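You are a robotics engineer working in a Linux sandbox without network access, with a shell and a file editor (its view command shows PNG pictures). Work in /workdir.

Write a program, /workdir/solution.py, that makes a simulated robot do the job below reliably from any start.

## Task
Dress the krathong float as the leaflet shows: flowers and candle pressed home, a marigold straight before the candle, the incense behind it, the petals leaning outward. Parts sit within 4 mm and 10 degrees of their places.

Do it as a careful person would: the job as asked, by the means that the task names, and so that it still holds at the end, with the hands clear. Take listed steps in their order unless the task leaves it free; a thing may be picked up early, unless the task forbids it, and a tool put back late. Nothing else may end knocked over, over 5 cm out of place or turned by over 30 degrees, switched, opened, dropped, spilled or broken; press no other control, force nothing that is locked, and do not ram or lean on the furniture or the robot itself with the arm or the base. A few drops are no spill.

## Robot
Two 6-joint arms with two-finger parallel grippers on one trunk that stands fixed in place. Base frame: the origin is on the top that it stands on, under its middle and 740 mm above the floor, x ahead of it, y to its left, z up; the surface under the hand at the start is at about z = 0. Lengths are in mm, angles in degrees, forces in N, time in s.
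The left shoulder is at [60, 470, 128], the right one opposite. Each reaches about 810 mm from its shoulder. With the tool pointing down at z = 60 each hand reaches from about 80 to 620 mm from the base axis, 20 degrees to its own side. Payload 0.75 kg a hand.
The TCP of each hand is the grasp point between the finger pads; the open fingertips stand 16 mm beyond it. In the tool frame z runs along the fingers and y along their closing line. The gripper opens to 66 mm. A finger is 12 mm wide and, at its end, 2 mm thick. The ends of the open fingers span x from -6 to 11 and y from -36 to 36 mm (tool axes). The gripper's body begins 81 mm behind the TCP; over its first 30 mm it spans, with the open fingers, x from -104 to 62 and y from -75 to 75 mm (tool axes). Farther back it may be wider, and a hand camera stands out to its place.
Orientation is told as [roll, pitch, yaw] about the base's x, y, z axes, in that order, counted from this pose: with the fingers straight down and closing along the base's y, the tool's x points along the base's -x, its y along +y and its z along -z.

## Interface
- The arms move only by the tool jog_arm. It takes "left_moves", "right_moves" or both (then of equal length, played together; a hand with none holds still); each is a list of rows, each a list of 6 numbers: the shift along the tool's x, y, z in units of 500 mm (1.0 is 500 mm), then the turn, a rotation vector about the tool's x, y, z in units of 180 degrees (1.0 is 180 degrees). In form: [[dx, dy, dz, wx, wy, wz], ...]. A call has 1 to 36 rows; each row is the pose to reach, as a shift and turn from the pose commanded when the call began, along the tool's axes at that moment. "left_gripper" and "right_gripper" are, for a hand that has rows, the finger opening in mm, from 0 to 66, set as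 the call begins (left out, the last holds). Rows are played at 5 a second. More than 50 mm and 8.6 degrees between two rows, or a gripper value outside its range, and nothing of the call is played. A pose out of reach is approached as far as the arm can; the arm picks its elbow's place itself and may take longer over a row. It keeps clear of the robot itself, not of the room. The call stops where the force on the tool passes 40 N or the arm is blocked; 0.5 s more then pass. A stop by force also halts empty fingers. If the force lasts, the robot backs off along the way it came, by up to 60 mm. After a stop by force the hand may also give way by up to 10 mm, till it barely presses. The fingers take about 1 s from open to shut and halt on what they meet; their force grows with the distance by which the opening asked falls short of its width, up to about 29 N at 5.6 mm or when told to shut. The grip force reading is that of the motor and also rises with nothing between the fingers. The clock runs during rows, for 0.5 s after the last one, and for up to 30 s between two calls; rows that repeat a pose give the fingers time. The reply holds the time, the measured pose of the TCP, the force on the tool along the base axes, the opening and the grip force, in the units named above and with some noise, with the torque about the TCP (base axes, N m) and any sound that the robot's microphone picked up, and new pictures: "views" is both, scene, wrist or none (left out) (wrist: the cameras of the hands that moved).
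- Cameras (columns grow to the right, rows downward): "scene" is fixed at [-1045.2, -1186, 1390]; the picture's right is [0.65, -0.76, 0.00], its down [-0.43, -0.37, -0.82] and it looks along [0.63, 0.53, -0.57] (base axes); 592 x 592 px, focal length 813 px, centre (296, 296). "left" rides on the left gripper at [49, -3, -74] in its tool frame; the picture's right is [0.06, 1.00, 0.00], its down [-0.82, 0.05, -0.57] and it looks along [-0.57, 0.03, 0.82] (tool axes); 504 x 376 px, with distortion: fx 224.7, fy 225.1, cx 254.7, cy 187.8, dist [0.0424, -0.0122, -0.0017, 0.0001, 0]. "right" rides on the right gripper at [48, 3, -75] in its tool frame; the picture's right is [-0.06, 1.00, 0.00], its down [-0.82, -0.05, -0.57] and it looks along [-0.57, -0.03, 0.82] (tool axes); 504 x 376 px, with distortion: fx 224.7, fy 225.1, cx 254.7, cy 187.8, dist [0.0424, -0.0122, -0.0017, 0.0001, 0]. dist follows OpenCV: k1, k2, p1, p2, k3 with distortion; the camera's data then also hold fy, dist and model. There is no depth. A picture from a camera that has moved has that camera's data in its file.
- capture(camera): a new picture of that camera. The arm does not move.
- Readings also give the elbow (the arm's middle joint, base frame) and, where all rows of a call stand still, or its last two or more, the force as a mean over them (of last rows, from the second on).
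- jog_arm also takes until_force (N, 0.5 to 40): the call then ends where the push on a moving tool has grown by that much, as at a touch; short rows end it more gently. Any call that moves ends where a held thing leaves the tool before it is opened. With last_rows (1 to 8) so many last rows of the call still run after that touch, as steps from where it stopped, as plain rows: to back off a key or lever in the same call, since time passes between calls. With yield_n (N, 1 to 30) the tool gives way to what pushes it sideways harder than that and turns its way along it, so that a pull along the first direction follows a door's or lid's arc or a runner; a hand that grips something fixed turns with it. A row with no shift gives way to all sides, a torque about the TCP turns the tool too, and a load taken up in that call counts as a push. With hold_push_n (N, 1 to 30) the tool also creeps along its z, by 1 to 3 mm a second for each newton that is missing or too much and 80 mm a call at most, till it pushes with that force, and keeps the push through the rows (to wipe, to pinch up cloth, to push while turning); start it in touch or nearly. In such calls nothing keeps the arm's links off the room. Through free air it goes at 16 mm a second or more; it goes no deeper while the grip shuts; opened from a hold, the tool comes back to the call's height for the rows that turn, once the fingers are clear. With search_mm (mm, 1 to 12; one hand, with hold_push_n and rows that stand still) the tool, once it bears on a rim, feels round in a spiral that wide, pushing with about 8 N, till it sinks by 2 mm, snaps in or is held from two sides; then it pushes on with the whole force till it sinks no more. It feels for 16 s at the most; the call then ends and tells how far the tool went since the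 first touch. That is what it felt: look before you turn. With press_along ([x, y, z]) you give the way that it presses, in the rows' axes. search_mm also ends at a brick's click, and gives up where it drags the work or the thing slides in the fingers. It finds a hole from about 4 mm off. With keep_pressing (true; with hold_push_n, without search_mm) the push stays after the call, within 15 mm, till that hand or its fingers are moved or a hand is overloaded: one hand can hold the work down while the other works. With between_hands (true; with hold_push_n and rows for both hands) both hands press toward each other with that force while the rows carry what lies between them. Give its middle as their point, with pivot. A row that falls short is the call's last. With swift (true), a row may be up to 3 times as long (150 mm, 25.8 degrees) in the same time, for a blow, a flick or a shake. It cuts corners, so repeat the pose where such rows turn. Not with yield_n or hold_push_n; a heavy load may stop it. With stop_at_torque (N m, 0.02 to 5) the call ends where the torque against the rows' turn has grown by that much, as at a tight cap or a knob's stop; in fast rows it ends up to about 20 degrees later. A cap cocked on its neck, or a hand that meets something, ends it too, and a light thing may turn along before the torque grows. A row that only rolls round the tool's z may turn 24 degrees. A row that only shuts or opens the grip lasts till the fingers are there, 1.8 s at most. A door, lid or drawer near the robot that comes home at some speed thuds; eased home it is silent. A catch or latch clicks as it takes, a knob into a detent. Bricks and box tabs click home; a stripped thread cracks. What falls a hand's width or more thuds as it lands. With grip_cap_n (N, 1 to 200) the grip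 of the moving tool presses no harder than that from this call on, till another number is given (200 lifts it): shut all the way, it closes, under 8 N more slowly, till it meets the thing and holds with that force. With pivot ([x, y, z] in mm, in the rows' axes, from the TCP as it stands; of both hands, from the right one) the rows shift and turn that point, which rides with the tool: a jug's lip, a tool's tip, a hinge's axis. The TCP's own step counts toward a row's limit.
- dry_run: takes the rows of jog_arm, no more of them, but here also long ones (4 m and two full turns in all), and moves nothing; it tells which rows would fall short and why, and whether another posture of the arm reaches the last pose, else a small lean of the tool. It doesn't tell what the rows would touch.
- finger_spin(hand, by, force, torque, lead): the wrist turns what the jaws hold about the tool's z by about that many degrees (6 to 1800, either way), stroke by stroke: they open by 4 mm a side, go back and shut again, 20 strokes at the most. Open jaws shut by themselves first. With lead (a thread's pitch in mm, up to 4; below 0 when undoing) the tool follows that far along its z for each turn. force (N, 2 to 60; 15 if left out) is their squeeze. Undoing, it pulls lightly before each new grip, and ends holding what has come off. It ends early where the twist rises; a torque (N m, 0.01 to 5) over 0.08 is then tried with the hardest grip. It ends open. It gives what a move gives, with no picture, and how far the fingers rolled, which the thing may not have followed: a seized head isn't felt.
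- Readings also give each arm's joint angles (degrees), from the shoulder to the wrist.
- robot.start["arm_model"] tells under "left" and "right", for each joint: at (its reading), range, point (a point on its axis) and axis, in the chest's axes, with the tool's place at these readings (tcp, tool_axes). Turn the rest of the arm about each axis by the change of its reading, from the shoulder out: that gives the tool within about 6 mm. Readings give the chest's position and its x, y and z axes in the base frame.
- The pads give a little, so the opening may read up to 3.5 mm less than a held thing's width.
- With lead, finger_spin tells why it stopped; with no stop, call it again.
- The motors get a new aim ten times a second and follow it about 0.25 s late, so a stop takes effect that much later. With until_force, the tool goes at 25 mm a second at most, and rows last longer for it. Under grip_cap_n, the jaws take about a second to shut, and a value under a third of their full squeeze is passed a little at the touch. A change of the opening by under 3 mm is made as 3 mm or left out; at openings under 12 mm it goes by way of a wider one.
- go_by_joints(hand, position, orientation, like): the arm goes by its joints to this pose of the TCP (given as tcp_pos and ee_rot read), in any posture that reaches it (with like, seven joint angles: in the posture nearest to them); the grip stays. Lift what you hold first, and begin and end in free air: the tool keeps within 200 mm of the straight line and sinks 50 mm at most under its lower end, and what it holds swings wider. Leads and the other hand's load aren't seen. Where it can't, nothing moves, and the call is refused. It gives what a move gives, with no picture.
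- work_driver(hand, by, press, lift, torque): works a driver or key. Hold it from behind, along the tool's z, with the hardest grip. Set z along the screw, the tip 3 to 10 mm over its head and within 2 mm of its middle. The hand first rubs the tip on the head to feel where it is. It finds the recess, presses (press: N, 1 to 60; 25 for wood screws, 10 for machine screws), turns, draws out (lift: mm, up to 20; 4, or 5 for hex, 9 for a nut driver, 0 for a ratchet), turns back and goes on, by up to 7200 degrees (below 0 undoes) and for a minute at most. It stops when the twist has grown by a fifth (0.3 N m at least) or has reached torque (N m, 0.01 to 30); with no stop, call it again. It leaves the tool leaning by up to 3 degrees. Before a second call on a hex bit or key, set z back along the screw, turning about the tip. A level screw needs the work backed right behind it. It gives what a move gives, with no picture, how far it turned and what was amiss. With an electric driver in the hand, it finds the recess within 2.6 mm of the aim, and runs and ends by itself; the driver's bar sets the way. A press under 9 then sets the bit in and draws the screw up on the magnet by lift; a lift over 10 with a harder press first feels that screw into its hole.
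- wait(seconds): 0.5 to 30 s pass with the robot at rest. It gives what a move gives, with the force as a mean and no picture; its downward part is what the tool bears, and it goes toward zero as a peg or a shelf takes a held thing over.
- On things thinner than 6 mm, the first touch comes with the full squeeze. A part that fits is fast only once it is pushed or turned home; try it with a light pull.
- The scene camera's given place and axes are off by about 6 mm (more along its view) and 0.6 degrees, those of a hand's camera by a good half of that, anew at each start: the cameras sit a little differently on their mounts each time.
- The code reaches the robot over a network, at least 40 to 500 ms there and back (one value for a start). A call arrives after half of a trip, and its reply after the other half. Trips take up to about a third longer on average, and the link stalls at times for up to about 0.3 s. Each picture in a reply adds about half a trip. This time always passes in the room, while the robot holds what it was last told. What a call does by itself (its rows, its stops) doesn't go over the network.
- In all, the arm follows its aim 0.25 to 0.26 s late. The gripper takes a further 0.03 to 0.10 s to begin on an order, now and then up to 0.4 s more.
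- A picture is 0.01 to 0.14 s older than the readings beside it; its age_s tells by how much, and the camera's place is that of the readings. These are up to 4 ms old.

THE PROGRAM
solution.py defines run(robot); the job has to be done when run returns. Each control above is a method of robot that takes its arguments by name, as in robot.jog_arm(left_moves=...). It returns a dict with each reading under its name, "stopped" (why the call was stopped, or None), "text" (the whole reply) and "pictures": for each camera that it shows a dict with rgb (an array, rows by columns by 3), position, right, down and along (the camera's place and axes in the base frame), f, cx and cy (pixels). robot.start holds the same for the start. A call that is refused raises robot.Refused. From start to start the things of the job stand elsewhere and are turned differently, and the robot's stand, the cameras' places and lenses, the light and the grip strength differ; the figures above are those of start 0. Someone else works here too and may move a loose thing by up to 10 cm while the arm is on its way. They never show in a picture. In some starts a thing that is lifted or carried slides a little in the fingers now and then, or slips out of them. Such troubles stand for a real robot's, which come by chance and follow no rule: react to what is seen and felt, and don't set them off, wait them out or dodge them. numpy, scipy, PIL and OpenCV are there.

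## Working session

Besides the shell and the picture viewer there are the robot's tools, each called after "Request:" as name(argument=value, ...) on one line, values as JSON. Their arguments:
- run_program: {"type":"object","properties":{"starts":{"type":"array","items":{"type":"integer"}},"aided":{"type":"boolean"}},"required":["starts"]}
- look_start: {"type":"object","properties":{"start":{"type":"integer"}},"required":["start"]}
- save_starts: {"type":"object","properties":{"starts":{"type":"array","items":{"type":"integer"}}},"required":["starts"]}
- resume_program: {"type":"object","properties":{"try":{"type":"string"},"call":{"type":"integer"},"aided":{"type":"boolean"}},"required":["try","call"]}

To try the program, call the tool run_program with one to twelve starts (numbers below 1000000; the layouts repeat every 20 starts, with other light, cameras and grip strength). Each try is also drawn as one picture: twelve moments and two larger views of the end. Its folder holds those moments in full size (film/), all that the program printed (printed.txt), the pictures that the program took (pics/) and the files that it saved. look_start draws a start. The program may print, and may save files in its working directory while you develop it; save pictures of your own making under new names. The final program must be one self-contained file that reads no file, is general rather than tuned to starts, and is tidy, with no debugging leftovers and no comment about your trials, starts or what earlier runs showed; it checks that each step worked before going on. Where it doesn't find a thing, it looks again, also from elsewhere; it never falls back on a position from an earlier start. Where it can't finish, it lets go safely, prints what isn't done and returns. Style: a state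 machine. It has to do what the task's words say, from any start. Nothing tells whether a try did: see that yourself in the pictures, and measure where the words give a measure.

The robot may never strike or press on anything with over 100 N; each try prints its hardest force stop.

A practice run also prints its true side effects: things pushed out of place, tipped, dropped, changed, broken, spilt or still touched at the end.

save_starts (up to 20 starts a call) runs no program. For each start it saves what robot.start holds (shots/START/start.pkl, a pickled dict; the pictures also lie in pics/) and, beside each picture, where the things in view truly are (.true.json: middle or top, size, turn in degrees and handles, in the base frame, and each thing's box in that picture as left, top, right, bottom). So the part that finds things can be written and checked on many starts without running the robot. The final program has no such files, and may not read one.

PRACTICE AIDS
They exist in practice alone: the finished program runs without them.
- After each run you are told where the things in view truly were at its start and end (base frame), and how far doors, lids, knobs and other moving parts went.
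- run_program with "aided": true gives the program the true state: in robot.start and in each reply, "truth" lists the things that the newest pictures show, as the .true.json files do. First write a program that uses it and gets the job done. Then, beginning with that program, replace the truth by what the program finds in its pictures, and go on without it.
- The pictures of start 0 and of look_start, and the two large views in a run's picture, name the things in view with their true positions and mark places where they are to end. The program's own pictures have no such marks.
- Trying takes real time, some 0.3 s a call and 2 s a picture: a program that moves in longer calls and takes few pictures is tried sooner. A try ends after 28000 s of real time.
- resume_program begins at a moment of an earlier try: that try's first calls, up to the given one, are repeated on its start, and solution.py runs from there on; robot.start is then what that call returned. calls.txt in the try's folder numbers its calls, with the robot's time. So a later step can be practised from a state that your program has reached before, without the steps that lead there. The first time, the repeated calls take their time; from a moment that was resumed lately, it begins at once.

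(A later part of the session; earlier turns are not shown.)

```bash
cd /workdir && cat src/g_plan.py src/c_vision.py
```

```text
# ---------------------------------------------------------------- keeping clear

HAND_BOXES = np.array([[[0, 0, -93.5], [31, 78, 18.5]],         # middle and half size of the fingers' rail,
                       [[48, 0, -97.5], [18, 18, 27.5]],        # the camera,
                       [[-59, 0, -127.5], [59, 45, 32.5]],      # the motor
                       [[0, 0, -185.0], [35, 40, 70.0]]])       # and the wrist
HAND_CORNERS = np.vstack([box(*half[:2], -half[2], half[2]) + middle for middle, half in HAND_BOXES])
POLE = np.vstack([ring(52 if height < 150 else 35, height, 20) for height in range(10, 420, 18)])
FOOT = np.vstack([ring(105, height, 40) for height in (40, 80, 120)])      # what the robot keeps clear round a shoulder
WIDE = 28.0             # the least opening with which it goes round a part
BLOCKED = 10.0          # the cost of a way from which on it is not taken
REACH_LIMITS = {"right": 545.0, "left": 430.0}      # of the slice's middle from the working shoulder


def outside(excess):
    """Distance from a box, given by how far a point exceeds its half sizes."""
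    return np.linalg.norm(np.maximum(excess, 0), axis=-1) + np.minimum(excess.max(axis=-1), 0)


def hand_gaps(points, opening):
    """Distance of points, given in the tool's frame, from the hand."""
    x, y, z = points.T
    back = np.clip(16 - z, 0, 96)
    thick = 1 + 0.16 * back
    finger = np.c_[np.abs(x - 2) - 5.5 - 0.3 * back, np.abs(np.abs(y) - opening / 2 - thick) - thick,
                   np.abs(z + 32) - 48]
    return np.minimum(outside(finger), outside(np.abs(points - HAND_BOXES[:, :1]) - HAND_BOXES[:, 1:]).min(axis=0))


def forearm_gap(hand, pose):
    """The room between the robot's pole and an arm that reaches past it."""
    arm = (pose[:3, 3] - HAND * pose[:3, 2] - hand.shoulder)[:2]
    return length(hand.shoulder[:2] + arm * np.clip(-hand.shoulder[:2] @ arm / (arm @ arm), 0, 1)) - 68


class Obstacles:
    """Groups of points that a hand has to keep clear of; the room behind them counts less."""

    def __init__(self, groups, backdrop):
        groups = groups + [backdrop]
        self.points, self.count = np.vstack(groups), len(groups)
        self.group = np.repeat(np.arange(len(groups)), [len(group) for group in groups])

    def gaps(self, pose, opening, part=None):
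        """The gap to each group and to the table, of the hand and of a part that it holds."""
        local = apply(inverse(pose), self.points)
        near = np.linalg.norm(local - vec(-10, 0, -60), axis=1) < 230
        found = hand_gaps(local[near], opening)
        lowest = np.vstack([HAND_CORNERS, box(5.5, opening / 2 + 2, 16, 16) + vec(2, 0, 0)])
        if part:
            low, high = np.minimum(part.kind.body.min(axis=0), 0), part.kind.body.max(axis=0)
            around = apply(inverse(part.local), local[near])
            found = np.minimum(found, outside(np.abs(around - (low + high) / 2) - (high - low) / 2))
            lowest = np.vstack([lowest, part.local[:3, 3]])
        gaps = np.full(self.count, 99.0)
        np.minimum.at(gaps, self.group[near], found)
        gaps[-1] = 5 + gaps[-1] / 4
        return np.r_[gaps, apply(pose, lowest)[:, 2].min()]

    def hidden(self, eye, point):
        """From 0 to 1, how nearly something stands in the line of sight to a point on the slice."""
        offsets = self.points[self.points[:, 2] > SLICE_TOP + 2] - point
        way = unit(eye - point)
        along = np.clip(offsets @ way, 0, length(eye - point))
        return float(ramp(np.linalg.norm(offsets - along[:, None] * way, axis=1).min(), 7, 3))

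    def cost(self, hand, poses, opening):
        """How cramped and awkward a straight way through these poses is."""
        joints = np.array([hand.solve(hand.reading_for(pose)) for pose in poses])
        margin = min((joints - JOINT_LOW).min(), (JOINT_HIGH - joints).min(), joints[:, 4].min() - 12)
        if margin < 2:
            return 99.0 - margin
        gaps = np.min([np.r_[self.gaps(pose, opening), forearm_gap(hand, pose)] for pose in poses], axis=0)
        foot = hand_gaps(apply(inverse(poses[0]), FOOT + hand.shoulder * vec(1, 1, 0)), opening).min()
        return float((np.maximum(1 - gaps / 10, 0) ** 2).sum() + 5 * np.maximum(-gaps, 0).sum()
                     + 2.0 * ramp(foot, 15, -10) ** 2
                     + 0.3 * ramp(margin, 20, 0) ** 2 + 0.4 * ramp(joints[:, 4].min(), 45, 10) ** 2
                     + 2.0 * ramp(joints[:, 2].min(), 55, 24) ** 2 + 0.1 * (np.abs(joints[:, 3]).max() / 90) ** 2)


def within_reach(hand, pose):
    """The pose, drawn toward the shoulder as far as need be."""
    inward = unit((hand.shoulder - pose[:3, 3]) * vec(1, 1, 0))
    while hand.solve(pose)[2] < JOINT_LOW[2] + 4:
        pose = shift(8 * inward) @ pose
    return pose


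def route(hand, goal, obstacles):
    """Read poses to a true one: up, across and down, by the lowest way that is clear."""
    start, goal, opening = hand.read, hand.reading_for(goal), max(hand.width, 20)
    best = (-np.inf, None)
    for rise in (0, 15, 30, 50, 75, 100, 140, 190):
        height = max(start[2, 3], goal[2, 3]) + rise
        first, last = (within_reach(hand, raised(pose, height - pose[2, 3])) for pose in (start, goal))
        back = unit(np.cross(UP, last[:3, 3] - first[:3, 3]))
        for detour in (0, 60, -60):
            middle = hand.straight(first, last, 30)
            middle = [within_reach(hand, shift(back * detour * np.sin(np.pi * (k + 1) / len(middle))) @ pose)
                      for k, pose in enumerate(middle)]
            if min(hand.margin(pose) for pose in middle) < 0:
                continue
            gap = min(obstacles.gaps(hand.true(pose), opening, hand.part)[:-2].min() for pose in middle)
            merit = min(gap, 18) - rise / 100 - abs(detour) / 20
            if merit > best[0]:
                best = (merit, hand.straight(start, first, 25) + middle + hand.straight(last, goal, 25) + [goal])
            if gap >= 18:
                return best[1]
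    if best[0] < 0:
        raise Trouble(f"there is no clear way for the {hand.side} hand")
    return best[1]


def viewpoint(hand, target, height, turn, lean, obstacles):
    """A clear pose from which the hand's camera sees a point between and below the fingers."""
    options = []
    for rise, share in ((0, 1), (0, 0.7), (0, 0.4), (0, 0), (35, 1), (35, 0), (70, 0)):
        yaw = heading(target - hand.shoulder) + turn * share
        for slant in range(lean, 50, 5):
            pose = hand_pose(vec(0, 0, height + rise), yaw, slant)
            eye = (pose @ hand.mount)[:3, 3]
            seen = eye + rot_z(yaw)[:3, 0] * (eye[2] - target[2]) * np.tan(np.radians(slant + 18))
            pose = shift((target - seen) * vec(1, 1, 0)) @ pose
            if hand.solve(pose)[2] > JOINT_LOW[2] + 10:
                break
        pose = within_reach(hand, pose)
        gap = min(obstacles.gaps(pose, hand.width, hand.part)[:-2].min(), forearm_gap(hand, pose), hand.margin(pose) * 4)
        options.append((min(gap, 14), pose))
    return max(options, key=lambda option: option[0])[1]


class Bench:
    """What is known of the things on the table, and the plans that follow from it."""

    def __init__(self):
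        self.slice, self.racks = Slice(), make_racks()
        self.parts = [part for rack in self.racks for part in rack.parts]
        for rack in self.racks:
            rack.neighbours = [other for other in self.racks if other is not rack]

    def obstacles(self, without=()):
        groups, backdrop = [POLE], [np.zeros((0, 3))]
        for thing in (self.slice, *self.racks):
            if thing.pose is not None:
                points = apply(thing.pose, thing.surface)
                foot = max(points[:, 0].max() + 12, 470)
                backdrop.append(np.array([[foot + 0.4 * z, thing.pose[1, 3] + y, z]
                                          for y in range(-160, 161, 20) for z in range(10, 280, 20)]))
                groups += [points] * (thing not in without)
        groups += [apply(part.pose, part.kind.body[::1 + len(part.kind.body) // 100]) for part in self.parts
                   if part not in without and not isinstance(part.holder, Hand) and part.holder and part.holder.pose is not None]
        return Obstacles(groups, np.vstack(backdrop))

    def open_seats(self, hand, kind):
        """The empty seats for a kind of part, in the order in which they are best filled."""
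        seats = [seat for seat in self.slice.seats if seat.kind == kind.name]
        far_first = sorted(seats, key=lambda seat: -length((self.slice.pose @ seat.pose)[:3, 3] - hand.shoulder))
        if kind.name == "incense" and len(seats) == 3:
            far_first = seats if far_first.index(seats[0]) < far_first.index(seats[2]) else seats[::-1]
        return [seat for seat in far_first if not seat.part]

    def plan_place(self, hand, part, local, seats):
        """The cost, the seat and the part's pose in the slice that suit a part held like this."""
        kind, obstacles, options = part.kind, self.obstacles([part]), []
        for rank, seat in enumerate(seats):
            for yaw in [0] if kind.name == "petal" else range(0, 360, 8):
                home = seat.home @ rot_z(yaw)
                pose = self.slice.pose @ home @ inverse(local)
                cost = obstacles.cost(hand, [pose, raised(pose, kind.depth + 30)], kind.opening)
                cost += 2 * obstacles.hidden((raised(pose, kind.depth + 3) @ hand.mount)[:3, 3],
                                             (self.slice.pose @ seat.pose)[:3, 3])
                options.append((cost + 1.5 * rank, seat, home))
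            if min(option[0] for option in options) < 1.5 * (rank + 1):
                break
        return min(options, key=lambda option: option[0])

    def plan_pick(self, hand, parts):
        """The cost, the part and the tool's pose on it that are easiest both to take and to set."""
        options, placing, seats = [], {}, self.open_seats(hand, parts[0].kind)
        for part in parts:
            obstacles = self.obstacles([part])
            for toll, grip in part.kind.grips:
                pose, slant = part.pose @ grip, tuple(np.round(grip[2, :3], 2))
                cost = obstacles.cost(hand, [pose, part.backed(pose, 25), part.hover(grip)],
                                      max(part.kind.opening, WIDE))
                if cost < BLOCKED and slant not in placing:
                    placing[slant] = self.plan_place(hand, part, inverse(grip), seats)[0]
                toll += 3 * part.doubts + sum(length(difference(grip, other)) < 20 for other in part.tried) / 2
                options.append((toll + cost + placing.get(slant, 0), part, grip))
        return min(options, key=lambda option: option[0])

    def plan_edge_grip(self, hand, petal):
        """The cost, a level frame on a petal that lies flat, and the tool's pose in it with the fingertips at its edges."""
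        blade, obstacles = petal.pose @ BLADE, self.obstacles([petal, petal.rack])
        frame = shift(apply(blade, 10 * UP)[:2].tolist() + [petal.holder.top]) @ rot_z(heading(blade[:, 2]))
        grips = [hand_pose(np.zeros(3), yaw) @ shift(-2, 0, -13.7) for yaw in (0, 180)]
        return min(((obstacles.cost(hand, [raised(frame @ grip, 4), raised(frame @ grip, 70)], 66), frame, grip)
                    for grip in grips), key=lambda option: option[0])

    def plan_rest(self, hand):
        """The tool's pose in which the held part lies lowest on a clear spot of the table."""
        part, obstacles, options = hand.part, self.obstacles(), []
        points = apply(part.local, np.vstack([part.kind.body, part.kind.stem]))
        for x in range(180, 441, 65):
            for y in np.sign(hand.shoulder[1]) * np.arange(0, 481, 80):
                for lean, roll in ((0, 0), (35, 0), (-35, 0), (0, 45), (0, -45)):
                    pose = hand_pose(vec(x, y, 0), heading(vec(x, y, 0) - hand.shoulder), lean) @ rot_x(roll)
                    pose = raised(pose, 2 - apply(pose, points)[:, 2].min())
                    cramped = ramp(obstacles.gaps(pose, 66, part)[:-1].min(), 60, 0)
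                    options.append((obstacles.cost(hand, [pose, raised(pose, 40)], 66) + 3 * cramped
                                    + apply(pose, points)[:, 2].mean() / 20, pose))
        return min(options, key=lambda option: option[0])[1]

    def plan_push(self, hand, part):
        """The cost and the tool's pose on a part for pressing on its top with the fingertips."""
        obstacles, options = self.obstacles([part]), []
        for yaw in range(0, 360, 20):
            for lean in (0, 15, 30):
                grip = hand_pose(part.kind.body[:, 2].max() * UP, yaw, lean) @ shift(-FINGERTIPS)
                pose = part.pose @ grip
                options.append((obstacles.cost(hand, [pose, raised(pose, 25)], 4) + lean / 50, grip))
        return min(options, key=lambda option: option[0])

    def rack_gap(self, places):
        """The room between the slice, at each of these places, and the nearest rack."""
        return np.min([outside(np.abs(apply(inverse(rack.pose), places)[..., :2]) - rack.half)
                       for rack in self.racks], axis=0) - SLICE_RADIUS

    def station(self, hand):
        """A place within easy reach of the hand to which the slice can be drawn in a straight line."""
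        here = self.slice.pose[:3, 3]
        places = np.array([[x, y, 0.0] for x in range(150, 400, 5) for y in range(-100, 300, 5)])
        ways = self.rack_gap(here + (places - here) * np.linspace(0.15, 1, 12)[:, None, None])
        reach = np.linalg.norm((places - hand.shoulder)[:, :2], axis=1) - REACH_LIMITS[hand.side]
        cost = (np.maximum(reach + 30, 0) + 2 * np.maximum(reach - 40, 0)
                + 2 * np.maximum(245 - np.linalg.norm(places, axis=1), 0)
                + 0.7 * np.maximum(45 - ways[-1], 0) + 20 * np.maximum(min(22, self.rack_gap(here)) - ways.min(0), 0)
                + 0.05 * np.linalg.norm(places - here, axis=1))
        return places[cost.argmin()]

    def plan_drag(self, hand, way):
        """The cost and the tool's pose on the slice for drawing it along a way with the fingertips."""
        obstacles, options = self.obstacles([self.slice]), []
        still = self.obstacles([self.slice] + [part for part in self.parts if part.holder is self.slice])
        for angle in range(0, 360, 45):
            spot = apply(rot_z(angle), vec(77, 0, SLICE_TOP))
            trailing = 0.5 - 0.5 * unit(way) @ unit(self.slice.pose[:3, :3] @ spot * vec(1, 1, 0))
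            for yaw in range(0, 360, 30):
                for lean in (0, 18, 36):
                    grip = hand_pose(spot, yaw, lean) @ shift(-2, 0, -16)
                    grip = raised(grip, 5.5 * np.sin(np.radians(lean)))
                    pose = self.slice.pose @ grip
                    cost = obstacles.cost(hand, [pose, raised(pose, 40)], 12)
                    if cost < BLOCKED:
                        cost += still.cost(hand, [shift(way * t) @ pose for t in (0.5, 1.15)], 12)
                    options.append((cost + 2 * trailing + lean / 100, grip))
        return min(options, key=lambda option: option[0])


# ---------------------------------------------------------------- pictures

def ramp(value, zero, one):
    return np.clip((value - zero) / (one - zero), 0.0, 1.0)


def sample(image, pixels):
    """The image's values at any array of pixel positions."""
    pixels = np.asarray(pixels, np.float32)
    count = pixels.size // 2
    grid = np.zeros((count // 64 + 1, 64, 2), np.float32)
    grid.reshape(-1, 2)[:count] = pixels.reshape(-1, 2)
    values = cv2.remap(image, grid, None, cv2.INTER_LINEAR).reshape((-1,) + image.shape[2:])
    return values[:count].reshape(pixels.shape[:-1] + image.shape[2:])


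class View:
    """An undistorted picture, its colours relative to the table's, and the camera's pose."""

    def __init__(self, picture, pose, white):
        self.pose, self.focal = pose, picture["f"]
        self.centre = vec(picture["cx"], picture["cy"]) - 0.5
        lens = np.array([[self.focal, 0, self.centre[0]], [0, picture["fy"], self.centre[1]], [0, 0, 1]])
        self.matrix = lens.copy()
        self.matrix[1, 1] = self.focal
        self.size = vec(*picture["rgb"].shape[1::-1])
        maps = cv2.initUndistortRectifyMap(lens, np.asarray(picture["dist"], float), None, self.matrix,
                                           picture["rgb"].shape[1::-1], cv2.CV_32FC1)
        self.raw = cv2.remap(picture["rgb"].astype(np.float32), *maps, cv2.INTER_LINEAR)
        self.cover = []     # bodies close before the camera: the fingers and what they hold
        self.paint(white)

    def paint(self, white):
        self.rgb = self.raw / np.float32(white)
        self.masks, self.marks = {}, None
        red, green, blue = np.moveaxis(cv2.GaussianBlur(self.rgb, (0, 0), 0.7) + 0.015, 2, 0)
        self.bright = np.maximum(np.maximum(red, green), blue)
        self.red, self.blue = np.log(red / green), np.log(blue / green)

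    def mask(self, colour):
        """How surely each pixel has this colour, from 0 to 1."""
        if colour not in self.masks:
            self.masks[colour] = np.minimum.reduce(COLOURS[colour](self)).astype(np.float32)
        return self.masks[colour]

    def project(self, points):
        local = apply(inverse(self.pose), points)
        return local[..., :2] / np.maximum(local[..., 2:], 1.0) * self.focal + self.centre

    def shows(self, pixels, border=4):
        return ((pixels > border) & (pixels < self.size - 1 - border)).all(axis=-1)

    def rays(self, pixels):
        slopes = (np.asarray(pixels, float) - self.centre) / self.focal
        return np.concatenate([slopes, np.ones_like(slopes[..., :1])], -1) @ self.pose[:3, :3].T

    def on_level(self, pixels, height):
        rays = self.rays(pixels)
        return self.pose[:3, 3] + rays * (height - self.pose[2, 3]) / np.minimum(rays[..., 2:], -1e-3)

    def share(self, colour, points):
        """How much of the colour shows at each point."""
        return sample(self.mask(colour), self.project(points))

    def free_of(self, bodies):
        """A mask of what neither these convex bodies nor the hand hide."""
        free = 1 - cv2.morphologyEx(self.mask("black"), cv2.MORPH_OPEN, np.ones((15, 15), np.uint8))
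        for body in self.cover + bodies:
            pixels = self.project(body)
            if np.abs(pixels).max() < 5000:
                cv2.fillConvexPoly(free, cv2.convexHull(np.round(pixels).astype(np.int32)), 0.0)
        return cv2.erode(free, np.ones((5, 5), np.uint8))

    def in_sight(self, points, free):
        pixels = self.project(points)
        return self.shows(pixels, 10) & (sample(free, pixels) > 0.5)

    def spots(self):
        """Centres and areas of small dark marks on a lighter ground."""
        if self.marks is not None:
            return self.marks
        grey = self.rgb[..., :2].mean(axis=2)
        ground = cv2.morphologyEx(grey, cv2.MORPH_CLOSE, np.ones((15, 15), np.uint8))
        dark = (grey < 0.6 * ground).astype(np.uint8)
        faint = (grey < 0.82 * ground) & (cv2.dilate(dark, np.ones((11, 11), np.uint8)) == 0)
        count, labels, boxes, _ = cv2.connectedComponentsWithStats(dark | faint)
        found = []
        for label, (x, y, width, height, area) in enumerate(boxes[1:count], 1):
            if not (2 < area < 1200 and self.shows(vec(x, y)) and self.shows(vec(x + width, y + height))):
                continue
            window = np.s_[y - 3:y + height + 3, x - 3:x + width + 3]
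            core = (labels[window] == label).astype(np.uint8)
            near = cv2.dilate(core, np.ones((5, 5), np.uint8)) > 0
            around = grey[window][(cv2.dilate(core, np.ones((7, 7), np.uint8)) > 0) & ~near]
            level = np.median(around) + 1e-3
            weight = ramp(grey[window], 0.85 * level, 0.15 * level) * near
            if level > 0.25 and np.percentile(around, 5) > 0.55 * level and weight.sum() > 0.08 * area:
                rows, columns = np.mgrid[window]
                found.append([(weight * columns).sum() / weight.sum(), (weight * rows).sum() / weight.sum(),
                              weight.sum()])
        self.marks = np.array(found).reshape(-1, 3)
        return self.marks


COLOURS = {
    "black": lambda v: [ramp(v.bright, 0.62, 0.48), ramp(np.abs(v.red), 0.42, 0.28),
                        ramp(np.abs(v.blue), 0.55, 0.4)],
    "cloth": lambda v: [ramp(v.bright, 0.5, 0.65), ramp(np.abs(v.red), 0.16, 0.08), ramp(np.abs(v.blue), 0.2, 0.1)],
    "cream": lambda v: [ramp(v.bright, 0.85, 1.1), ramp(v.red, -0.01, -0.035), ramp(v.blue, 0.09, 0.03)],
    "pale": lambda v: [ramp(v.rgb[..., 0], 0.4, 0.55), ramp(v.red, -0.22, -0.12), ramp(v.red, 0.14, 0.06)],
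    "wood": lambda v: [ramp(v.red, 0.1, 0.24), ramp(v.blue, 0.0, -0.08), ramp(v.blue, -0.85, -0.65)],
    "orange": lambda v: [ramp(v.red, 0.3, 0.4), ramp(v.blue, -0.55, -0.85)],
    "yellow": lambda v: [ramp(v.red, 0.45, 0.35), ramp(v.red, 0.0, 0.1), ramp(v.blue, -0.5, -0.8)],
    "purple": lambda v: [ramp(v.red, 0.2, 0.4), ramp(v.blue, 0.2, 0.5)],
    "red": lambda v: [ramp(v.red, 0.5, 0.9), ramp(v.blue, 0.5, 0.3), ramp(v.blue, -0.45, -0.25)],
    "green": lambda v: [ramp(v.red, -0.02, -0.18), ramp(v.blue + v.red, -0.35, -0.55)],
    "other": lambda v: [1 - v.mask("green")],
}


def silhouette(view, corners, spacing=4.0):
    """Points along the outline of a convex body, with the outward normals in the picture."""
    pixels = view.project(corners)
    order = cv2.convexHull(pixels.astype(np.float32), returnPoints=False).ravel()
    sides = pixels[np.roll(order, -1)] - pixels[order]
    spans = np.linalg.norm(sides, axis=1) + 1e-9
    ends = np.cumsum(spans)
    along = np.linspace(0, ends[-1], int(np.clip(ends[-1] / spacing, 12, 400)), endpoint=False) + 0.5
    side = np.minimum(np.searchsorted(ends, along), len(order) - 1)
    part = (1 - (ends[side] - along) / spans[side])[:, None]
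    points = corners[order[side]] * (1 - part) + corners[np.roll(order, -1)[side]] * part
    return points, sides[side][:, ::-1] * vec(1, -1) / spans[side, None]


def trace(view, points, normals, colour, reach, ground=None):
    """Where the colour ends across an expected outline: rows of point, normal and found pixel."""
    shown = view.shows(view.project(points))
    points, normals, pixels = points[shown], normals[shown], view.project(points[shown])
    steps = np.arange(-reach - 3.0, reach + 3.1, 0.5)
    lines = pixels[:, None] + normals[:, None] * steps[:, None]
    inside = sample(view.mask(colour), lines) > 0.5
    ends = inside[:, 6:-7] & ~inside[:, 7:-6] & inside[:, 3:-10] & ~inside[:, 11:-2]
    at = np.where(ends, np.abs(steps[6:-7] + 0.25), np.inf).argmin(axis=1)
    rows = np.arange(len(points))
    window = lines[rows[:, None], at[:, None] + np.arange(14)]
    colours = sample(view.rgb, window)
    inner, outer = colours[:, 1:4].mean(axis=1), colours[:, -4:-1].mean(axis=1)
    contrast = ((inner - outer) ** 2).sum(axis=1) + 1e-9
    filled = np.einsum("nkc,nc->nk", colours[:, 3:11] - outer[:, None], inner - outer) / contrast[:, None]
    found = window[:, 3] + normals * (0.5 * np.clip(filled, 0, 1).sum(axis=1, keepdims=True) - 0.25)
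    beyond = window[:, -1]
    free = sample(view.mask(ground), beyond) > 0.5 if ground else sample(view.mask("black"), beyond) < 0.5
    good = ends[rows, at] & free & view.shows(found, 10) & (contrast > 0.002)
    return np.c_[points, normals, found, np.ones(len(points))][good]


def trace_shade(view, points, normals, reach, hues):
    """Like trace, where pale ground meets a darker mark whose red lies between two bounds."""
    steps = np.arange(-reach - 3.0, reach + 3.1, 0.5)
    lines = view.project(points)[:, None] + normals[:, None] * steps[:, None]
    level, hue = sample(view.rgb[..., 0].copy(), lines), sample(view.red, lines)[:, 9:-3]
    fall = level[:, :-4] - level[:, 4:]
    before, here, after = fall[:, 3:-5], fall[:, 4:-4], fall[:, 5:-3]
    edges = ((here >= before) & (here > after) & (level[:, 8:-4] < 0.78 * level[:, 1:-11])
             & (sample(view.mask("pale"), lines)[:, 1:-11] > 0.5) & (hue > hues[0]) & (hue < hues[1]))
    at = (np.arange(len(points)), np.where(edges, np.abs(steps[6:-6]), np.inf).argmin(axis=1))
    finer = 0.25 * (after[at] - before[at]) / np.maximum(2 * here[at] - before[at] - after[at], 1e-6)
    found = lines[:, 6:-6][at] + normals * finer[:, None]
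    return np.c_[points, normals, found, np.ones(len(points))][edges[at]]


def trace_rise(view, points, normal, reach):
    """Like trace, where the picture gets brighter most steeply along one direction."""
    steps = np.arange(-reach - 2.0, reach + 2.1, 0.5)
    pixels = view.project(points)
    level = sample(view.rgb[..., 0] + view.rgb[..., 2], pixels[:, None] + normal * steps[:, None])
    rise = np.maximum(level[:, 4:] - level[:, :-4], 0)
    share = (rise / (level[:, 4:] + level[:, :-4] + 0.1))[:, 1:-1]
    weights = rise ** 2 * (np.abs(np.arange(rise.shape[1]) - 1 - share.argmax(axis=1)[:, None]) <= 4) + 1e-12
    found = pixels + normal * (weights @ steps[2:-2] / weights.sum(axis=1))[:, None]
    return np.c_[points, np.tile(normal, (len(points), 1)), found, np.ones(len(points))][share.max(axis=1) > 0.08]


def colour_steps(view, pixel, along, before, beyond):
    """How far from a pixel, along a direction, the colour changes abruptly."""
    steps = np.arange(-before - 2.5, beyond + 2.6, 0.5)
    band = pixel + steps[:, None, None] * along + np.arange(-2.5, 3)[:, None] * along[::-1] * vec(1, -1)
    colours = cv2.GaussianBlur(sample(view.rgb, band).mean(axis=1), (1, 7), 1.0)
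    change = np.linalg.norm(colours[4:] - colours[:-4], axis=1)
    least = 0.1 * (np.linalg.norm(colours[2:-2], axis=1) + 0.15)
    return [steps[k + 2] + 0.25 * (change[k + 1] - change[k - 1]) / (2 * change[k] - change[k - 1] - change[k + 1])
            for k in range(3, len(change) - 3) if change[k] > least[k] and change[k - 3:k + 4].argmax() == 3]


def trace_pin(view, pose, start, radius, channels):
    """Follow a thin pin from this far above its point to where it ends; return that pixel."""
    point, shaft = view.project(apply(pose, [[0, 0, 0], [0, 0, start]]))
    span, along = length(point - shaft), unit(point - shaft)
    across = along[::-1] * vec(1, -1)
    steps, sides = np.arange(0, span + 36, 0.5), np.arange(-20, 20.1, 0.5)
    pixels = shaft + steps[:, None, None] * along + sides[:, None] * across
    strip = cv2.GaussianBlur(sample(view.rgb, pixels) @ np.float32(channels), (0, 0), 1.0)
    gap = int(2 * radius * view.focal / length(pose[:3, 3] - view.pose[:3, 3])) + 5
    beside = np.stack([np.roll(strip, gap, axis=1), np.roll(strip, -gap, axis=1)])
    ridge, step_up = strip - beside.max(axis=0), strip - beside.min(axis=0)
    lines = np.array([first + slope * steps for first in np.arange(-6, 6.1, 0.25)
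                      for slope in np.arange(-0.16, 0.17, 0.02)])
    cells = np.stack(np.broadcast_arrays(2 * (lines - sides[0]), 2 * steps), -1)
    on_shaft = steps < max(0.8 * span, 6)
    best = np.maximum(sample(ridge, cells[:, on_shaft]), 0).sum(axis=1).argmax()
    if np.percentile(sample(ridge, cells[best, on_shaft]), 70) < 0.12:
        return None
    heights = sample(step_up, cells[best])
    level = np.median(heights[on_shaft])
    end = int((heights < 0.5 * level).argmax())
    at_hole = end >= 10 and sum(channels) < 0 and heights[end - 8:end].max() > 1.45 * level
    if end < 10 or at_hole or not view.shows(pixels[end, 40], 12):
        return None
    return shaft + (steps[end] - 0.25) * along + lines[best, end - 6] * across


def weighted(rows, weight):
    rows[:, 7] = weight
    return rows


def pin_down(points, pixels, weight):
    """Rows like those of trace for points that were found in both directions."""
    return np.vstack([np.c_[points, np.tile(normal, (len(points), 1)), pixels, np.full(len(points), weight)]
                      for normal in np.eye(2)])


class Fit:
    """A body's pose, moved from a guess until its features lie where the picture shows them.

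    match(pose, reach) gives the rows of trace; spread tells how far the guess may be off
    (a shift along and a turn about the axes of frame).
    """

    def __init__(self, view, guess, match, spread, reaches, frame):
        self.change, self.pose = np.zeros(6), guess
        prior = np.diag(1 / np.square(spread))
        for reach in reaches:
            self.rows = rows = match(self.pose, reach)
            body = apply(inverse(self.pose), rows[:, :3])
            for softness in (reach, reach / 2, reach / 4, reach / 4):
                points = apply(self.pose, body)
                pixels = view.project(points)
                self.misses = ((rows[:, 5:7] - pixels) * rows[:, 3:5]).sum(axis=1)
                slant = -((pixels - view.centre) * rows[:, 3:5]).sum(axis=1)
                depth = apply(inverse(view.pose), points)[:, 2:]
                push = np.c_[rows[:, 3:5] * view.focal, slant] / depth @ view.pose[:3, :3].T @ frame[:3, :3]
                lever = apply(inverse(frame), points) - self.change[:3]
                slopes = np.c_[push, np.radians(np.cross(lever, push))]
                weights = rows[:, 7] / (1 + (self.misses / max(softness, 0.6)) ** 2)
                self.information = slopes.T @ (slopes * weights[:, None]) + prior
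                self.change += np.linalg.solve(self.information,
                                               slopes.T @ (weights * self.misses) - prior @ self.change)
                self.pose = frame @ shift(self.change[:3]) @ rot(self.change[3:]) @ inverse(frame) @ guess
        self.count = int((np.abs(self.misses) < 1.2).sum())
        self.doubt = np.sqrt(np.diag(np.linalg.inv(self.information)))
```

```bash
cd /workdir && ls runs | tail -12; cat tmp/exp_pet.py; grep -v "agree\|slice \[" runs/033_start19/notes.txt | tail -60
```

```text
029_start13
029_start16
029_start17
029_start18
029_start7
030_start0
030_start19
031_start0
032_start0
032_start19
033_start0
033_start19
# only the fallen petal and NP more
_choose=Job.choose; STRICT=True
def choose(self):
    if sum(s.part is not None for s in self.slice.seats)>=NP: return self.finish
    self.kind=KINDS['petal']
    if self.hand.side!='left': self.use('left'); self.find(self.slice)
    if not self.searched: return self.search
    return self.finish
NP=1
Job.choose=choose
[19] petal rack [348.4 349.4] 23.2 trim [ 1.7 -0.4 -0.2] n 59 doubt [1.91, 2.28, 1.18, 0.53, 0.5, 0.35]
[36] offsets [ 0.  -0.4 -0.1  3.6  1.6 -1.6] mount [-1.4  1.8 -2.6]
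[40] flower rack [ 295.6 -133. ] 3.4 trim [ 0.5  0.1 -0. ] n 47 doubt [2.14, 2.71, 1.35, 0.6, 0.52, 0.46]
[42] stick rack [ 364.6 -273.1] 19.3 trim [-0.2 -0.1  0.2] n 60 doubt [1.93, 2.09, 1.44, 0.6, 0.52, 0.29]
[42] == choose
[45] == search
[51] petal rack [347.4 349.9] 22.9 trim [1.9 0.  0. ] n 194 doubt [1.1, 1.33, 0.84, 0.37, 0.31, 0.25]
[53] petal rack [347.6 351. ] 22.9 trim [ 1.9 -0.1  0.1] n 177 doubt [1.06, 1.47, 0.6, 0.41, 0.31, 0.18]
[55] petal rack [347.4 351.8] 22.8 trim [ 1.7 -0.1 -0. ] n 111 doubt [1.49, 1.61, 0.75, 0.43, 0.38, 0.26]
[55] FOUND [408. 412.] -160.0 28.6 7
[57] petal rack [347.  350.2] 22.9 trim [ 2.   0.3 -0. ] n 221 doubt [0.55, 0.72, 0.76, 0.32, 0.2, 0.16]
[57] locate [71, 66] 77 0 [ 5.1 -0.3  2.4] [ 0.2 -0.1  4.2 -3.6 -0.1  0.2]
[59] petal rack [346.7 351.5] 22.9 trim [ 1.2  0.1 -0.2] n 142 doubt [0.74, 1.06, 0.44, 0.42, 0.38, 0.25]
[59] locate [74, 74] 76 5 [-0.2  1.9  0.9] [ 0.4  0.3 -0.2  0.  -0.9  0. ]
[59] == take_up
[59] edge grip 0.0 [ -8.3  11.1 113.1  -0.   55.8 148.1]
[62] petal rack [345.7 349.8] 22.8 trim [1.4 0.1 0.1] n 215 doubt [0.86, 0.91, 0.76, 0.45, 0.3, 0.21]
[62] locate [103, 95] 93 5 [ 3.8 -0.3 -2.4] [-0.2 -0.2  7.6 -0.2  1.5  0.1]
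[64] creep [ 1.5 -0.5 -1. ] left over [-1.9  0.6 -0.2]
[64] down [ 1.9 -0.6  0.2 -0.6  0.2  0.3] [-1.4  0.5  1.9]
[65] edge width 46.1 [ 0.4  0.3 -0.6 -0.3  0.7  0.1]
[66] == offer
[67] locate [97, 56] 121 13 [-4.2  2.9  1.7] [-0.2  4.2 -2.2 -0.2  0.8  0.2]
[68] == take_over
[70] locate [59, 48] 61 54 [-15.3  10.1 -11.4] [10.  -2.3 12.5  0.8 -2.8 -1.4]
[72] locate [38, 40] 56 65 [-4.7 -1.8 -4. ] [-0.4  0.9  0.6 -1.   0.8 -1.6]
[74] locate [41, 26] 60 63 [-1.6  1.1 -1.1] [-0.3  0.   0.  -0.   0.8 -0. ]
[77] taken over 5.0 [ 0.1  0.5 -0.1 -0.4 -0.3  0.7]
[82] == carry
[82] place cost 9.0 seat 19 [ 69.4  37.5  59.5  -5.9  74.3 123.4]
[84] in hand [-0.2  0.1  0.   0.3  0.3 -0.2] 21 21 False
[84] off [ 0.9  3.1 30.8] turn [ 0.  -0.2  0.2]
[84] == align
[86] in hand [ 0.  -0.1  0.4 -0.3  0.   0. ] 11 19 False
[86] off [-0.6  1.  17.3] turn [ 0.5  0.  -0. ]
[87] creep [ 0.9 -0.2 -0.1] left over [1.1 0.9 0.6]
[88] creep [ 0.4 -0.2 -0.4] left over [-0.2 -1.9 -2.6]
[89] in hand [ 0.  -0.1  0.3 -0.3 -0.   0. ] 14 20 False
[89] off [0.1 2.2 7.1] turn [0.1 0.2 0.4]
[89] == enter
[90] creep [ 1.1 -0.1  0.1] left over [-0.9 -1.6 -0.7]
[90] probe [ 0.9  1.6 -2.8] [-1.8 -3.4  0.5]
[91] probe [ 0.3  0.4 -5.5] [-1.9 -5.4  0.2]
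[91] entered [ 0.3  0.4 -5.5] [-1.9 -5.4  0.2]
[91] == sink
[92] sunk -6.63 [0.4 4.9 7.8] 5.0
[93] sunk -11.23 [1.4 7.  8.8] 5.0
[93] == press
[94] press 7 [-7.5  3.8 -7.4  0.6  0.8  0.3] [-2.1 -5.9  4.3] False
[95] press 11 [-8.1  4.  -8.3  0.7  1.1  0.2] [0.4 2.1 9.8] False
[95] == release
[98] == inspect
[99] after True 0.91
[99] == choose
[99] == finish
[100] Not done: 4 x marigold not set in the slice.
[100] Not done: 4 x amaranth not set in the slice.
[100] Not done: 1 x candle not set in the slice.
[100] Not done: 3 x incense not set in the slice.
[100] Not done: 7 x petal not set in the slice.
```

```bash
cd /workdir && grep -v "agree\|slice \[" runs/033_start0/notes.txt | tail -45; cat tmp/sm.py; cat tmp/ov.py; cat tmp/t6.py
```

```text
[59] locate [86, 78] 74 11 [-2.2  2.3 -1.1] [-0.5  0.2  3.3 -0.5  0.3  0.3]
[59] == take_up
[59] edge grip 0.0 [-32.5 -12.9 142.7   0.   50.3 -36.2]
[61] petal rack [343.6 291.6] 1.2 trim [ 0.2  0.4 -0.3] n 177 doubt [0.39, 0.81, 0.63, 0.3, 0.17, 0.23]
[61] locate [110, 110] 93 19 [0. 0. 0.] [-0.9 -0.2 -0.2 -0.2  0.2  0.1]
[63] creep [ 2.6  0.5 -0.8] left over [-2.   0.2 -1.3]
[63] down [ 2.  -0.2  1.3  1.   0.8 -0.5] [-0.1  0.7  4.1]
[64] edge width 47.5 [ 1.7 -1.8  1.   0.7  1.  -0.5]
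[65] == offer
[66] locate [106, 95] 129 19 [ 1.6 -2.8  0.8] [-1.2  1.1 -1.7  0.6  1.   1.1]
[67] == take_over
[69] locate [64, 59] 66 30 [-19.   14.9  -5.4] [ 9.3 -0.3  7.7  0.1 -2.6 -1.6]
[71] locate [51, 52] 56 35 [-2.7  0.  -2. ] [ 0.1  0.1  0.1 -0.4  2.   0.4]
[73] locate [20, 49] 61 34 [-1.1  0.7 -0.8] [ 0.2 -0.3  0.1  0.1  0.2 -0.5]
[76] taken over 5.1 [-1.5  0.5 -1.4 -0.5  0.1  0. ]
[81] == carry
[81] place cost 6.17 seat 19 [48.6 41.3 52.7 10.4 84.5  7.2]
[83] in hand [-0.1  3.4  3.1  1.3  0.2 -0.1] 24 31 [-1.   0.1  1.1]
[83] off [ 6.8  0.9 37.5] turn [ 1.1 -0.9 -0.5]
[83] == align
[85] in hand [-0.1  3.3  3.1  1.5  0.1 -0.1] 22 31 [-1.   0.2  1.2]
[85] off [-2.7  2.3 14.7] turn [-0.  -0.   0.4]
[86] creep [ 0.5 -0.8 -0.2] left over [-0.6 -1.1 -1.5]
[87] creep [ 0.6 -0.1  0.1] left over [0.7 1.2 2.8]
[88] in hand [-0.2  3.5  2.8  1.3 -0.  -0.2] 29 30 [-1.   0.1  1.1]
[88] off [-0.9 -1.1  1.5] turn [-1.6 -0.   0.3]
[88] == enter
[89] creep [ 0.5  0.  -0.5] left over [-1.4 -1.8 -2.6]
[89] probe [ 1.4  1.8 -0.9] [1.4 1.6 2.1]
[90] probe [ 0.6  0.2 -5.4] [-7.  -8.3 -0.7]
[90] entered [ 0.6  0.2 -5.4] [-7.  -8.3 -0.7]
[90] == sink
[91] sunk -13.36 [-4.4 -4.6  0.7] 5.1
[92] sunk -16.8 [ 3.6  2.5 10.2] 5.1
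[92] == press
[92] == release
[95] == inspect
[96] after True 0.67
[96] == choose
[96] == finish
[97] Not done: 4 x marigold not set in the slice.
[97] Not done: 4 x amaranth not set in the slice.
[97] Not done: 1 x candle not set in the slice.
[97] Not done: 3 x incense not set in the slice.
[97] Not done: 7 x petal not set in the slice.
import sys,glob,re
for run in sys.argv[1:]:
  for d in sorted(glob.glob(f'/workdir/runs/{run}*')):
    out=[]; cur=dict(k='',t='')
    out.append(cur); last=''
    for l in open(d+'/notes.txt'):
        n=l.split(']')[0][1:]; m=re.match(r'\[(\d+)\] (\w+) pick cost',l)
        if m:
            k=m[2][0].upper()
            if cur.get('done',1): cur=dict(k=k,t='',done=0,b=0); out.append(cur)
            else: cur['t']+='r'
        if 'BLOCKED' in l: cur['t']+='b'
        if 'not tracked' in l: cur['t']+=f'(nt@{n})'
        if '] press' in l and 'True' in l and int(l.split()[2])>27: cur['t']+=l.split()[2]
        if '== release' in l: cur['done']=1
        if '] after False' in l: cur['t']+=f'(af@{n})'
        if 'PUSH' in l: cur['t']+='p'
        if 'TROUBLE' in l: cur['t']+=f' !{n}:'+l.split('TROUBLE')[1].strip().replace('the ','')[:46]
        for w in ('LOST','MISSING','GIVEUP','Traceback','FOUND','Not done'):
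            if w in l: cur['t']+=f' {w}@{n}'
    print(d.split('/')[-1],n,' '.join(c['k']+c['t'] for c in out)[:700])
# ov.py RUN cols scale crop|- idx...   (call numbers as in notes) overlays slice seats + held part
from dv import *
L=load(sys.argv[1]); cols=int(sys.argv[2]); sc=float(sys.argv[3]); crop=None if sys.argv[4]=='-' else [int(x) for x in sys.argv[4].split(',')]; ims=[]
for a in sys.argv[5:]:
    plain=a.endswith('p'); n=max(k+1 for k in range(int(a.rstrip('p'))) if 'view' in L[k]); r=L[n-1]; v=getview(r); P=[]
    if not plain:
        S=r['things'][0]
        if S is not None:
            P+=[(v.project(apply(S@s.pose,np.zeros((1,3)))),(0,0,255)) for s in Slice().seats]+[(v.project(apply(S,ring(86.5,36,90))),(0,0,255))]
        for R,F in zip(make_racks(),r['things'][1:]):
            if F is not None and apply(inverse(v.pose@shift(0,0,10)),apply(F,box(*R.half,0,26)))[:,2].min()>0: P.append((v.project(R.outline(v,F)[0]),(255,0,255)))
        if 'part' in r:
            F=v.pose@inverse(r['mount'])@r['part'][1]; P+=[(v.project(silhouette(v,apply(F,KINDS[r['part'][0]].body),6)[0]),(255,255,0)),(v.project(F[:3,3]),(255,0,0))]
    im=show(v,P,sc,crop=crop); cv2.putText(im,str(n),(4,16),0,.55,(0,255,0),1); ims.append(im)
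montage(ims,cols)
from dv import *
L=load(sys.argv[1]); a,b=int(sys.argv[2]),int(sys.argv[3])
for i in range(a-1,min(b,len(L))):
    r=L[i]
    if r['call']=='capture': print(i+1,'capture'); continue
    s='left' if 'left_moves' in r['kw'] else 'right'
    print(i+1,r['tag'],len(r['kw'].get(s+'_moves',[])),np.array(r[s+'_tcp_pos']),np.array(r[s+'_ee_rot']),'F',np.array(r[s+'_contact_force']),'w',r[s+'_width'],np.array(r[s+'_joint angles']),r.get('stopped') or '')
```

```bash
cd /workdir/tmp && python t6.py 033_start19 84 99; python ov.py 033_start19 2 1.6 - 84 89 99 74; ls ../runs/033_start19
```

```text
84 capture
85 go<align 3 [288.4  42.7 110.5] [ 13.3  -2.4 -54. ] F [ 5.8 12.5  0.8] w 5.0 [ 69.3  36.9   0.   58.4  -9.5  75.  124.6] 
86 capture
87 creep<align 5 [288.6  41.8 101.7] [ 12.5  -3.  -53.7] F [ -4.  -10.9  -1.2] w 5.0 [ 69.2  37.7   0.   58.5  -9.6  75.  124.3] 
88 creep<align 4 [289.6  44.1 100.4] [ 12.9  -2.8 -53.6] F [-1.1 -3.9  1.8] w 5.0 [ 69.2  38.    0.   58.4  -9.6  74.4 124.3] 
89 capture
90 creep<enter 5 [290.7  44.   90. ] [ 12.4  -3.5 -53.5] F [-1.8 -3.4  0.5] w 5.0 [ 69.2  39.1   0.   58.4  -9.9  74.2 124.3] 
91 lean_on<enter 2 [290.4  43.2  87.3] [ 12.   -3.7 -53.6] F [-1.9 -5.4  0.2] w 5.0 [ 69.2  39.3   0.   58.3  -9.9  74.3 124.3] 
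92 go<sink 2 [290.9  44.8  86.1] [ 12.4  -3.4 -53.5] F [0.4 4.9 7.8] w 5.0 [ 69.2  39.4   0.   58.6  -9.9  73.6 124.3] 
93 go<sink 4 [285.7  50.3  81.4] [ 13.4  -2.6 -53.1] F [1.4 7.  8.8] w 5.0 [ 69.8  39.3   0.   59.7  -9.9  71.3 124.9] 
94 bear<press 2 [282.9  47.   79.9] [ 11.7  -2.7 -53.3] F [-2.1 -5.9  4.3] w 5.0 [ 69.7  39.5   0.   59.4  -8.9  72.8 124.7] 
95 bear<press 2 [282.3  47.2  79. ] [ 11.5  -2.5 -53.4] F [0.4 2.1 9.8] w 5.0 [ 69.7  39.6   0.   59.3  -8.6  72.9 124.7] 
96 bear<relax<release 2 [283.1  47.9  79. ] [ 11.8  -2.6 -53.4] F [ 0.4  0.2 -2.3] w 4.7 [ 69.7  39.7   0.   59.3  -8.9  72.7 124.8] 
97 grip<release 2 [282.2  48.   79.1] [ 11.7  -2.4 -53.4] F [ 1.1  2.5 -0.5] w 25.9 [ 69.7  39.6   0.   59.3  -8.7  72.7 124.8] 
98 go<release 5 [275.9  43.  124.3] [ 11.8  -2.4 -53.9] F [-0.5  0.7 -4.1] w 25.9 [ 70.2  36.6   0.   55.9  -8.6  79.  124.8] 
99 capture
(1204, 1612, 3)
calls.txt
film
film.png
log.pkl
notes.txt
pics
printed.txt
solution.py
start.pkl
```

View /workdir/tmp/a.jpg

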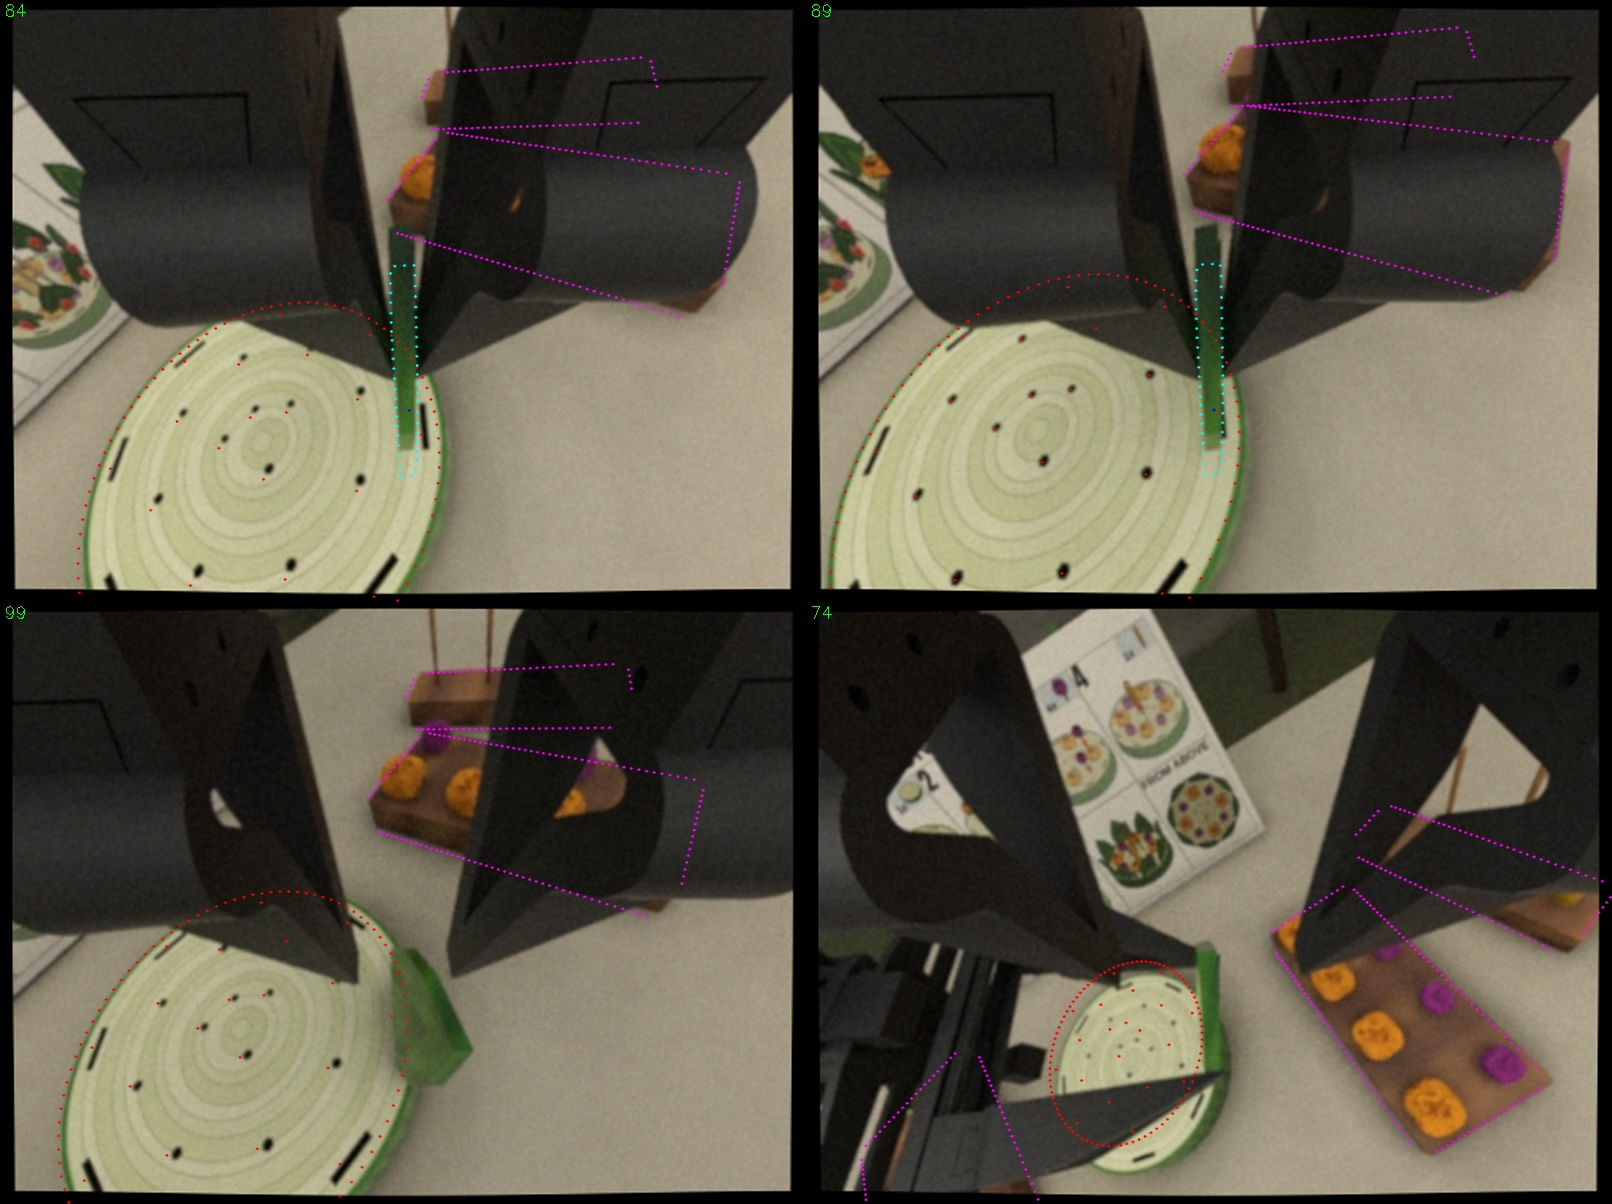

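```bash
cd /workdir/tmp && cat dv.py | head -60; cat pe.py; cat ed.py; cat pv.py
```

```text
import sys,pickle,glob,numpy as np
sys.path.insert(0,'/workdir')
from kr import *
np.set_printoptions(precision=1,suppress=True,linewidth=220)
def load(run):
    d=sorted(glob.glob(f'/workdir/runs/{run}*'))[-1]; return pickle.load(open(d+'/log.pkl','rb'))
def getview(r):
    p=list(r['pictures'].values())[0]; v=View(p,r['view'].copy(),r['white']); return v
def topdown(v,F,hx,hy,sc=2.5):
    a,b=np.meshgrid(np.arange(-hx,hx,1/sc),np.arange(hy,-hy,-1/sc)); X=apply(F,np.stack([a,b,0*a],-1))
    return np.clip(cv2.remap(v.raw,v.project(X).astype(np.float32),None,cv2.INTER_CUBIC),0,255).astype(np.uint8)[...,::-1].copy()
def show(v,pts=(),sc=2,col=(0,255,255),crop=None,gamma=1):
    im=cv2.resize((255*np.clip(v.raw/255,0,1)**gamma).astype(np.uint8)[...,::-1].copy(),None,fx=sc,fy=sc,interpolation=cv2.INTER_CUBIC)
    for P,c in pts:
        for p in np.reshape(P,(-1,2)):
            if np.abs(p).max()<5000: cv2.circle(im,tuple(np.round(((p+.5)*sc-.5)*16).astype(int).tolist()),12,c,-1,cv2.LINE_AA,4)
    im=im[::-1,::-1]
    if crop: im=im[int(crop[1]*sc):int(crop[3]*sc),int(crop[0]*sc):int(crop[2]*sc)]
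    return im.copy()
def montage(ims,cols,name='/workdir/tmp/a.jpg'):
    h=max(i.shape[0] for i in ims); w=max(i.shape[1] for i in ims)
    M=np.zeros((h*((len(ims)+cols-1)//cols),w*cols,3),np.uint8)
    for k,i in enumerate(ims): M[k//cols*h:k//cols*h+i.shape[0],k%cols*w:k%cols*w+i.shape[1]]=i
    cv2.imwrite(name,M); print(M.shape)
from dv import *
def truth_local(r):
    """true centre of held petal in the true slice frame"""
    T=r['truth']; s=[t for t in T if 'slice' in t['name']]
    if not s: return None
    S=flat(*s[0]['centre'][:2],s[0]['yaw']); P=[t for t in T if 'petal' in t['name'] and t['centre'][2]>63]
    return (apply(inverse(S),P[0]['centre']),P[0]['yaw']-s[0]['yaw'],P[0]['tilt']) if P else None
if __name__=='__main__':
  for run in sys.argv[1:]:
    L=load(run); rows={}; key=None
    for i,r in enumerate(L):
        if r['tag'].startswith('grip<pick'): key=i+1
        if 'part' in r and r['part'][0]=='petal' and r['tag'].startswith('sight') and 'align' in r['tag']:
            t=truth_local(r)
            if t is None: continue
            H=r['view']@inverse(r['mount']); F=inverse(r['things'][0])@H@r['part'][1]
            e=F[:3,:3].T@(t[0]-apply(F,vec(7,0,42))); cam=np.sign(apply(inverse(r['part'][1]),r['mount'][:3,3])[1])
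            rows.setdefault(key,[]).append([e[0],e[1]*cam,e[2],t[2],wrap(t[1]-heading(F[:,0])-90)])
    for k,v in rows.items(): v=np.array(v); print(run,k,len(v),'first',v[:2].mean(0),'all',v.mean(0))
def sub(f,a,b):
    f='/workdir/src/'+f; s=open(f).read(); assert s.count(a)==1,(f,a,s.count(a)); open(f,'w').write(s.replace(a,b))
def between(f,a,b,new):
    f='/workdir/src/'+f; s=open(f).read(); i=s.index(a); j=s.index(b,i) if b else len(s); open(f,'w').write(s[:i]+new+s[j:])
from dv import *
ims=[]
for a in sys.argv[1:]:
    run,n=a.split(':'); L=load(run if len(run)>1 else '021_start'+run); r=L[int(n)-1]; v=getview(r); F=v.pose@inverse(r['mount'])@r['gripped']
    P=[(v.project(apply(F@BLADE,[[x,y*w,z] for x in(-2.5,2.5) for y in (-1,1) for z,w in ((0,26),(21,26),(44,18),(67,1))])),(255,0,0))]
    im=show(v,P,3.6,crop=(234,125,266,320),gamma=.75); cv2.putText(im,a[-7:],(2,14),0,.5,(0,255,255),1); ims.append(im)
montage(ims,13)
```

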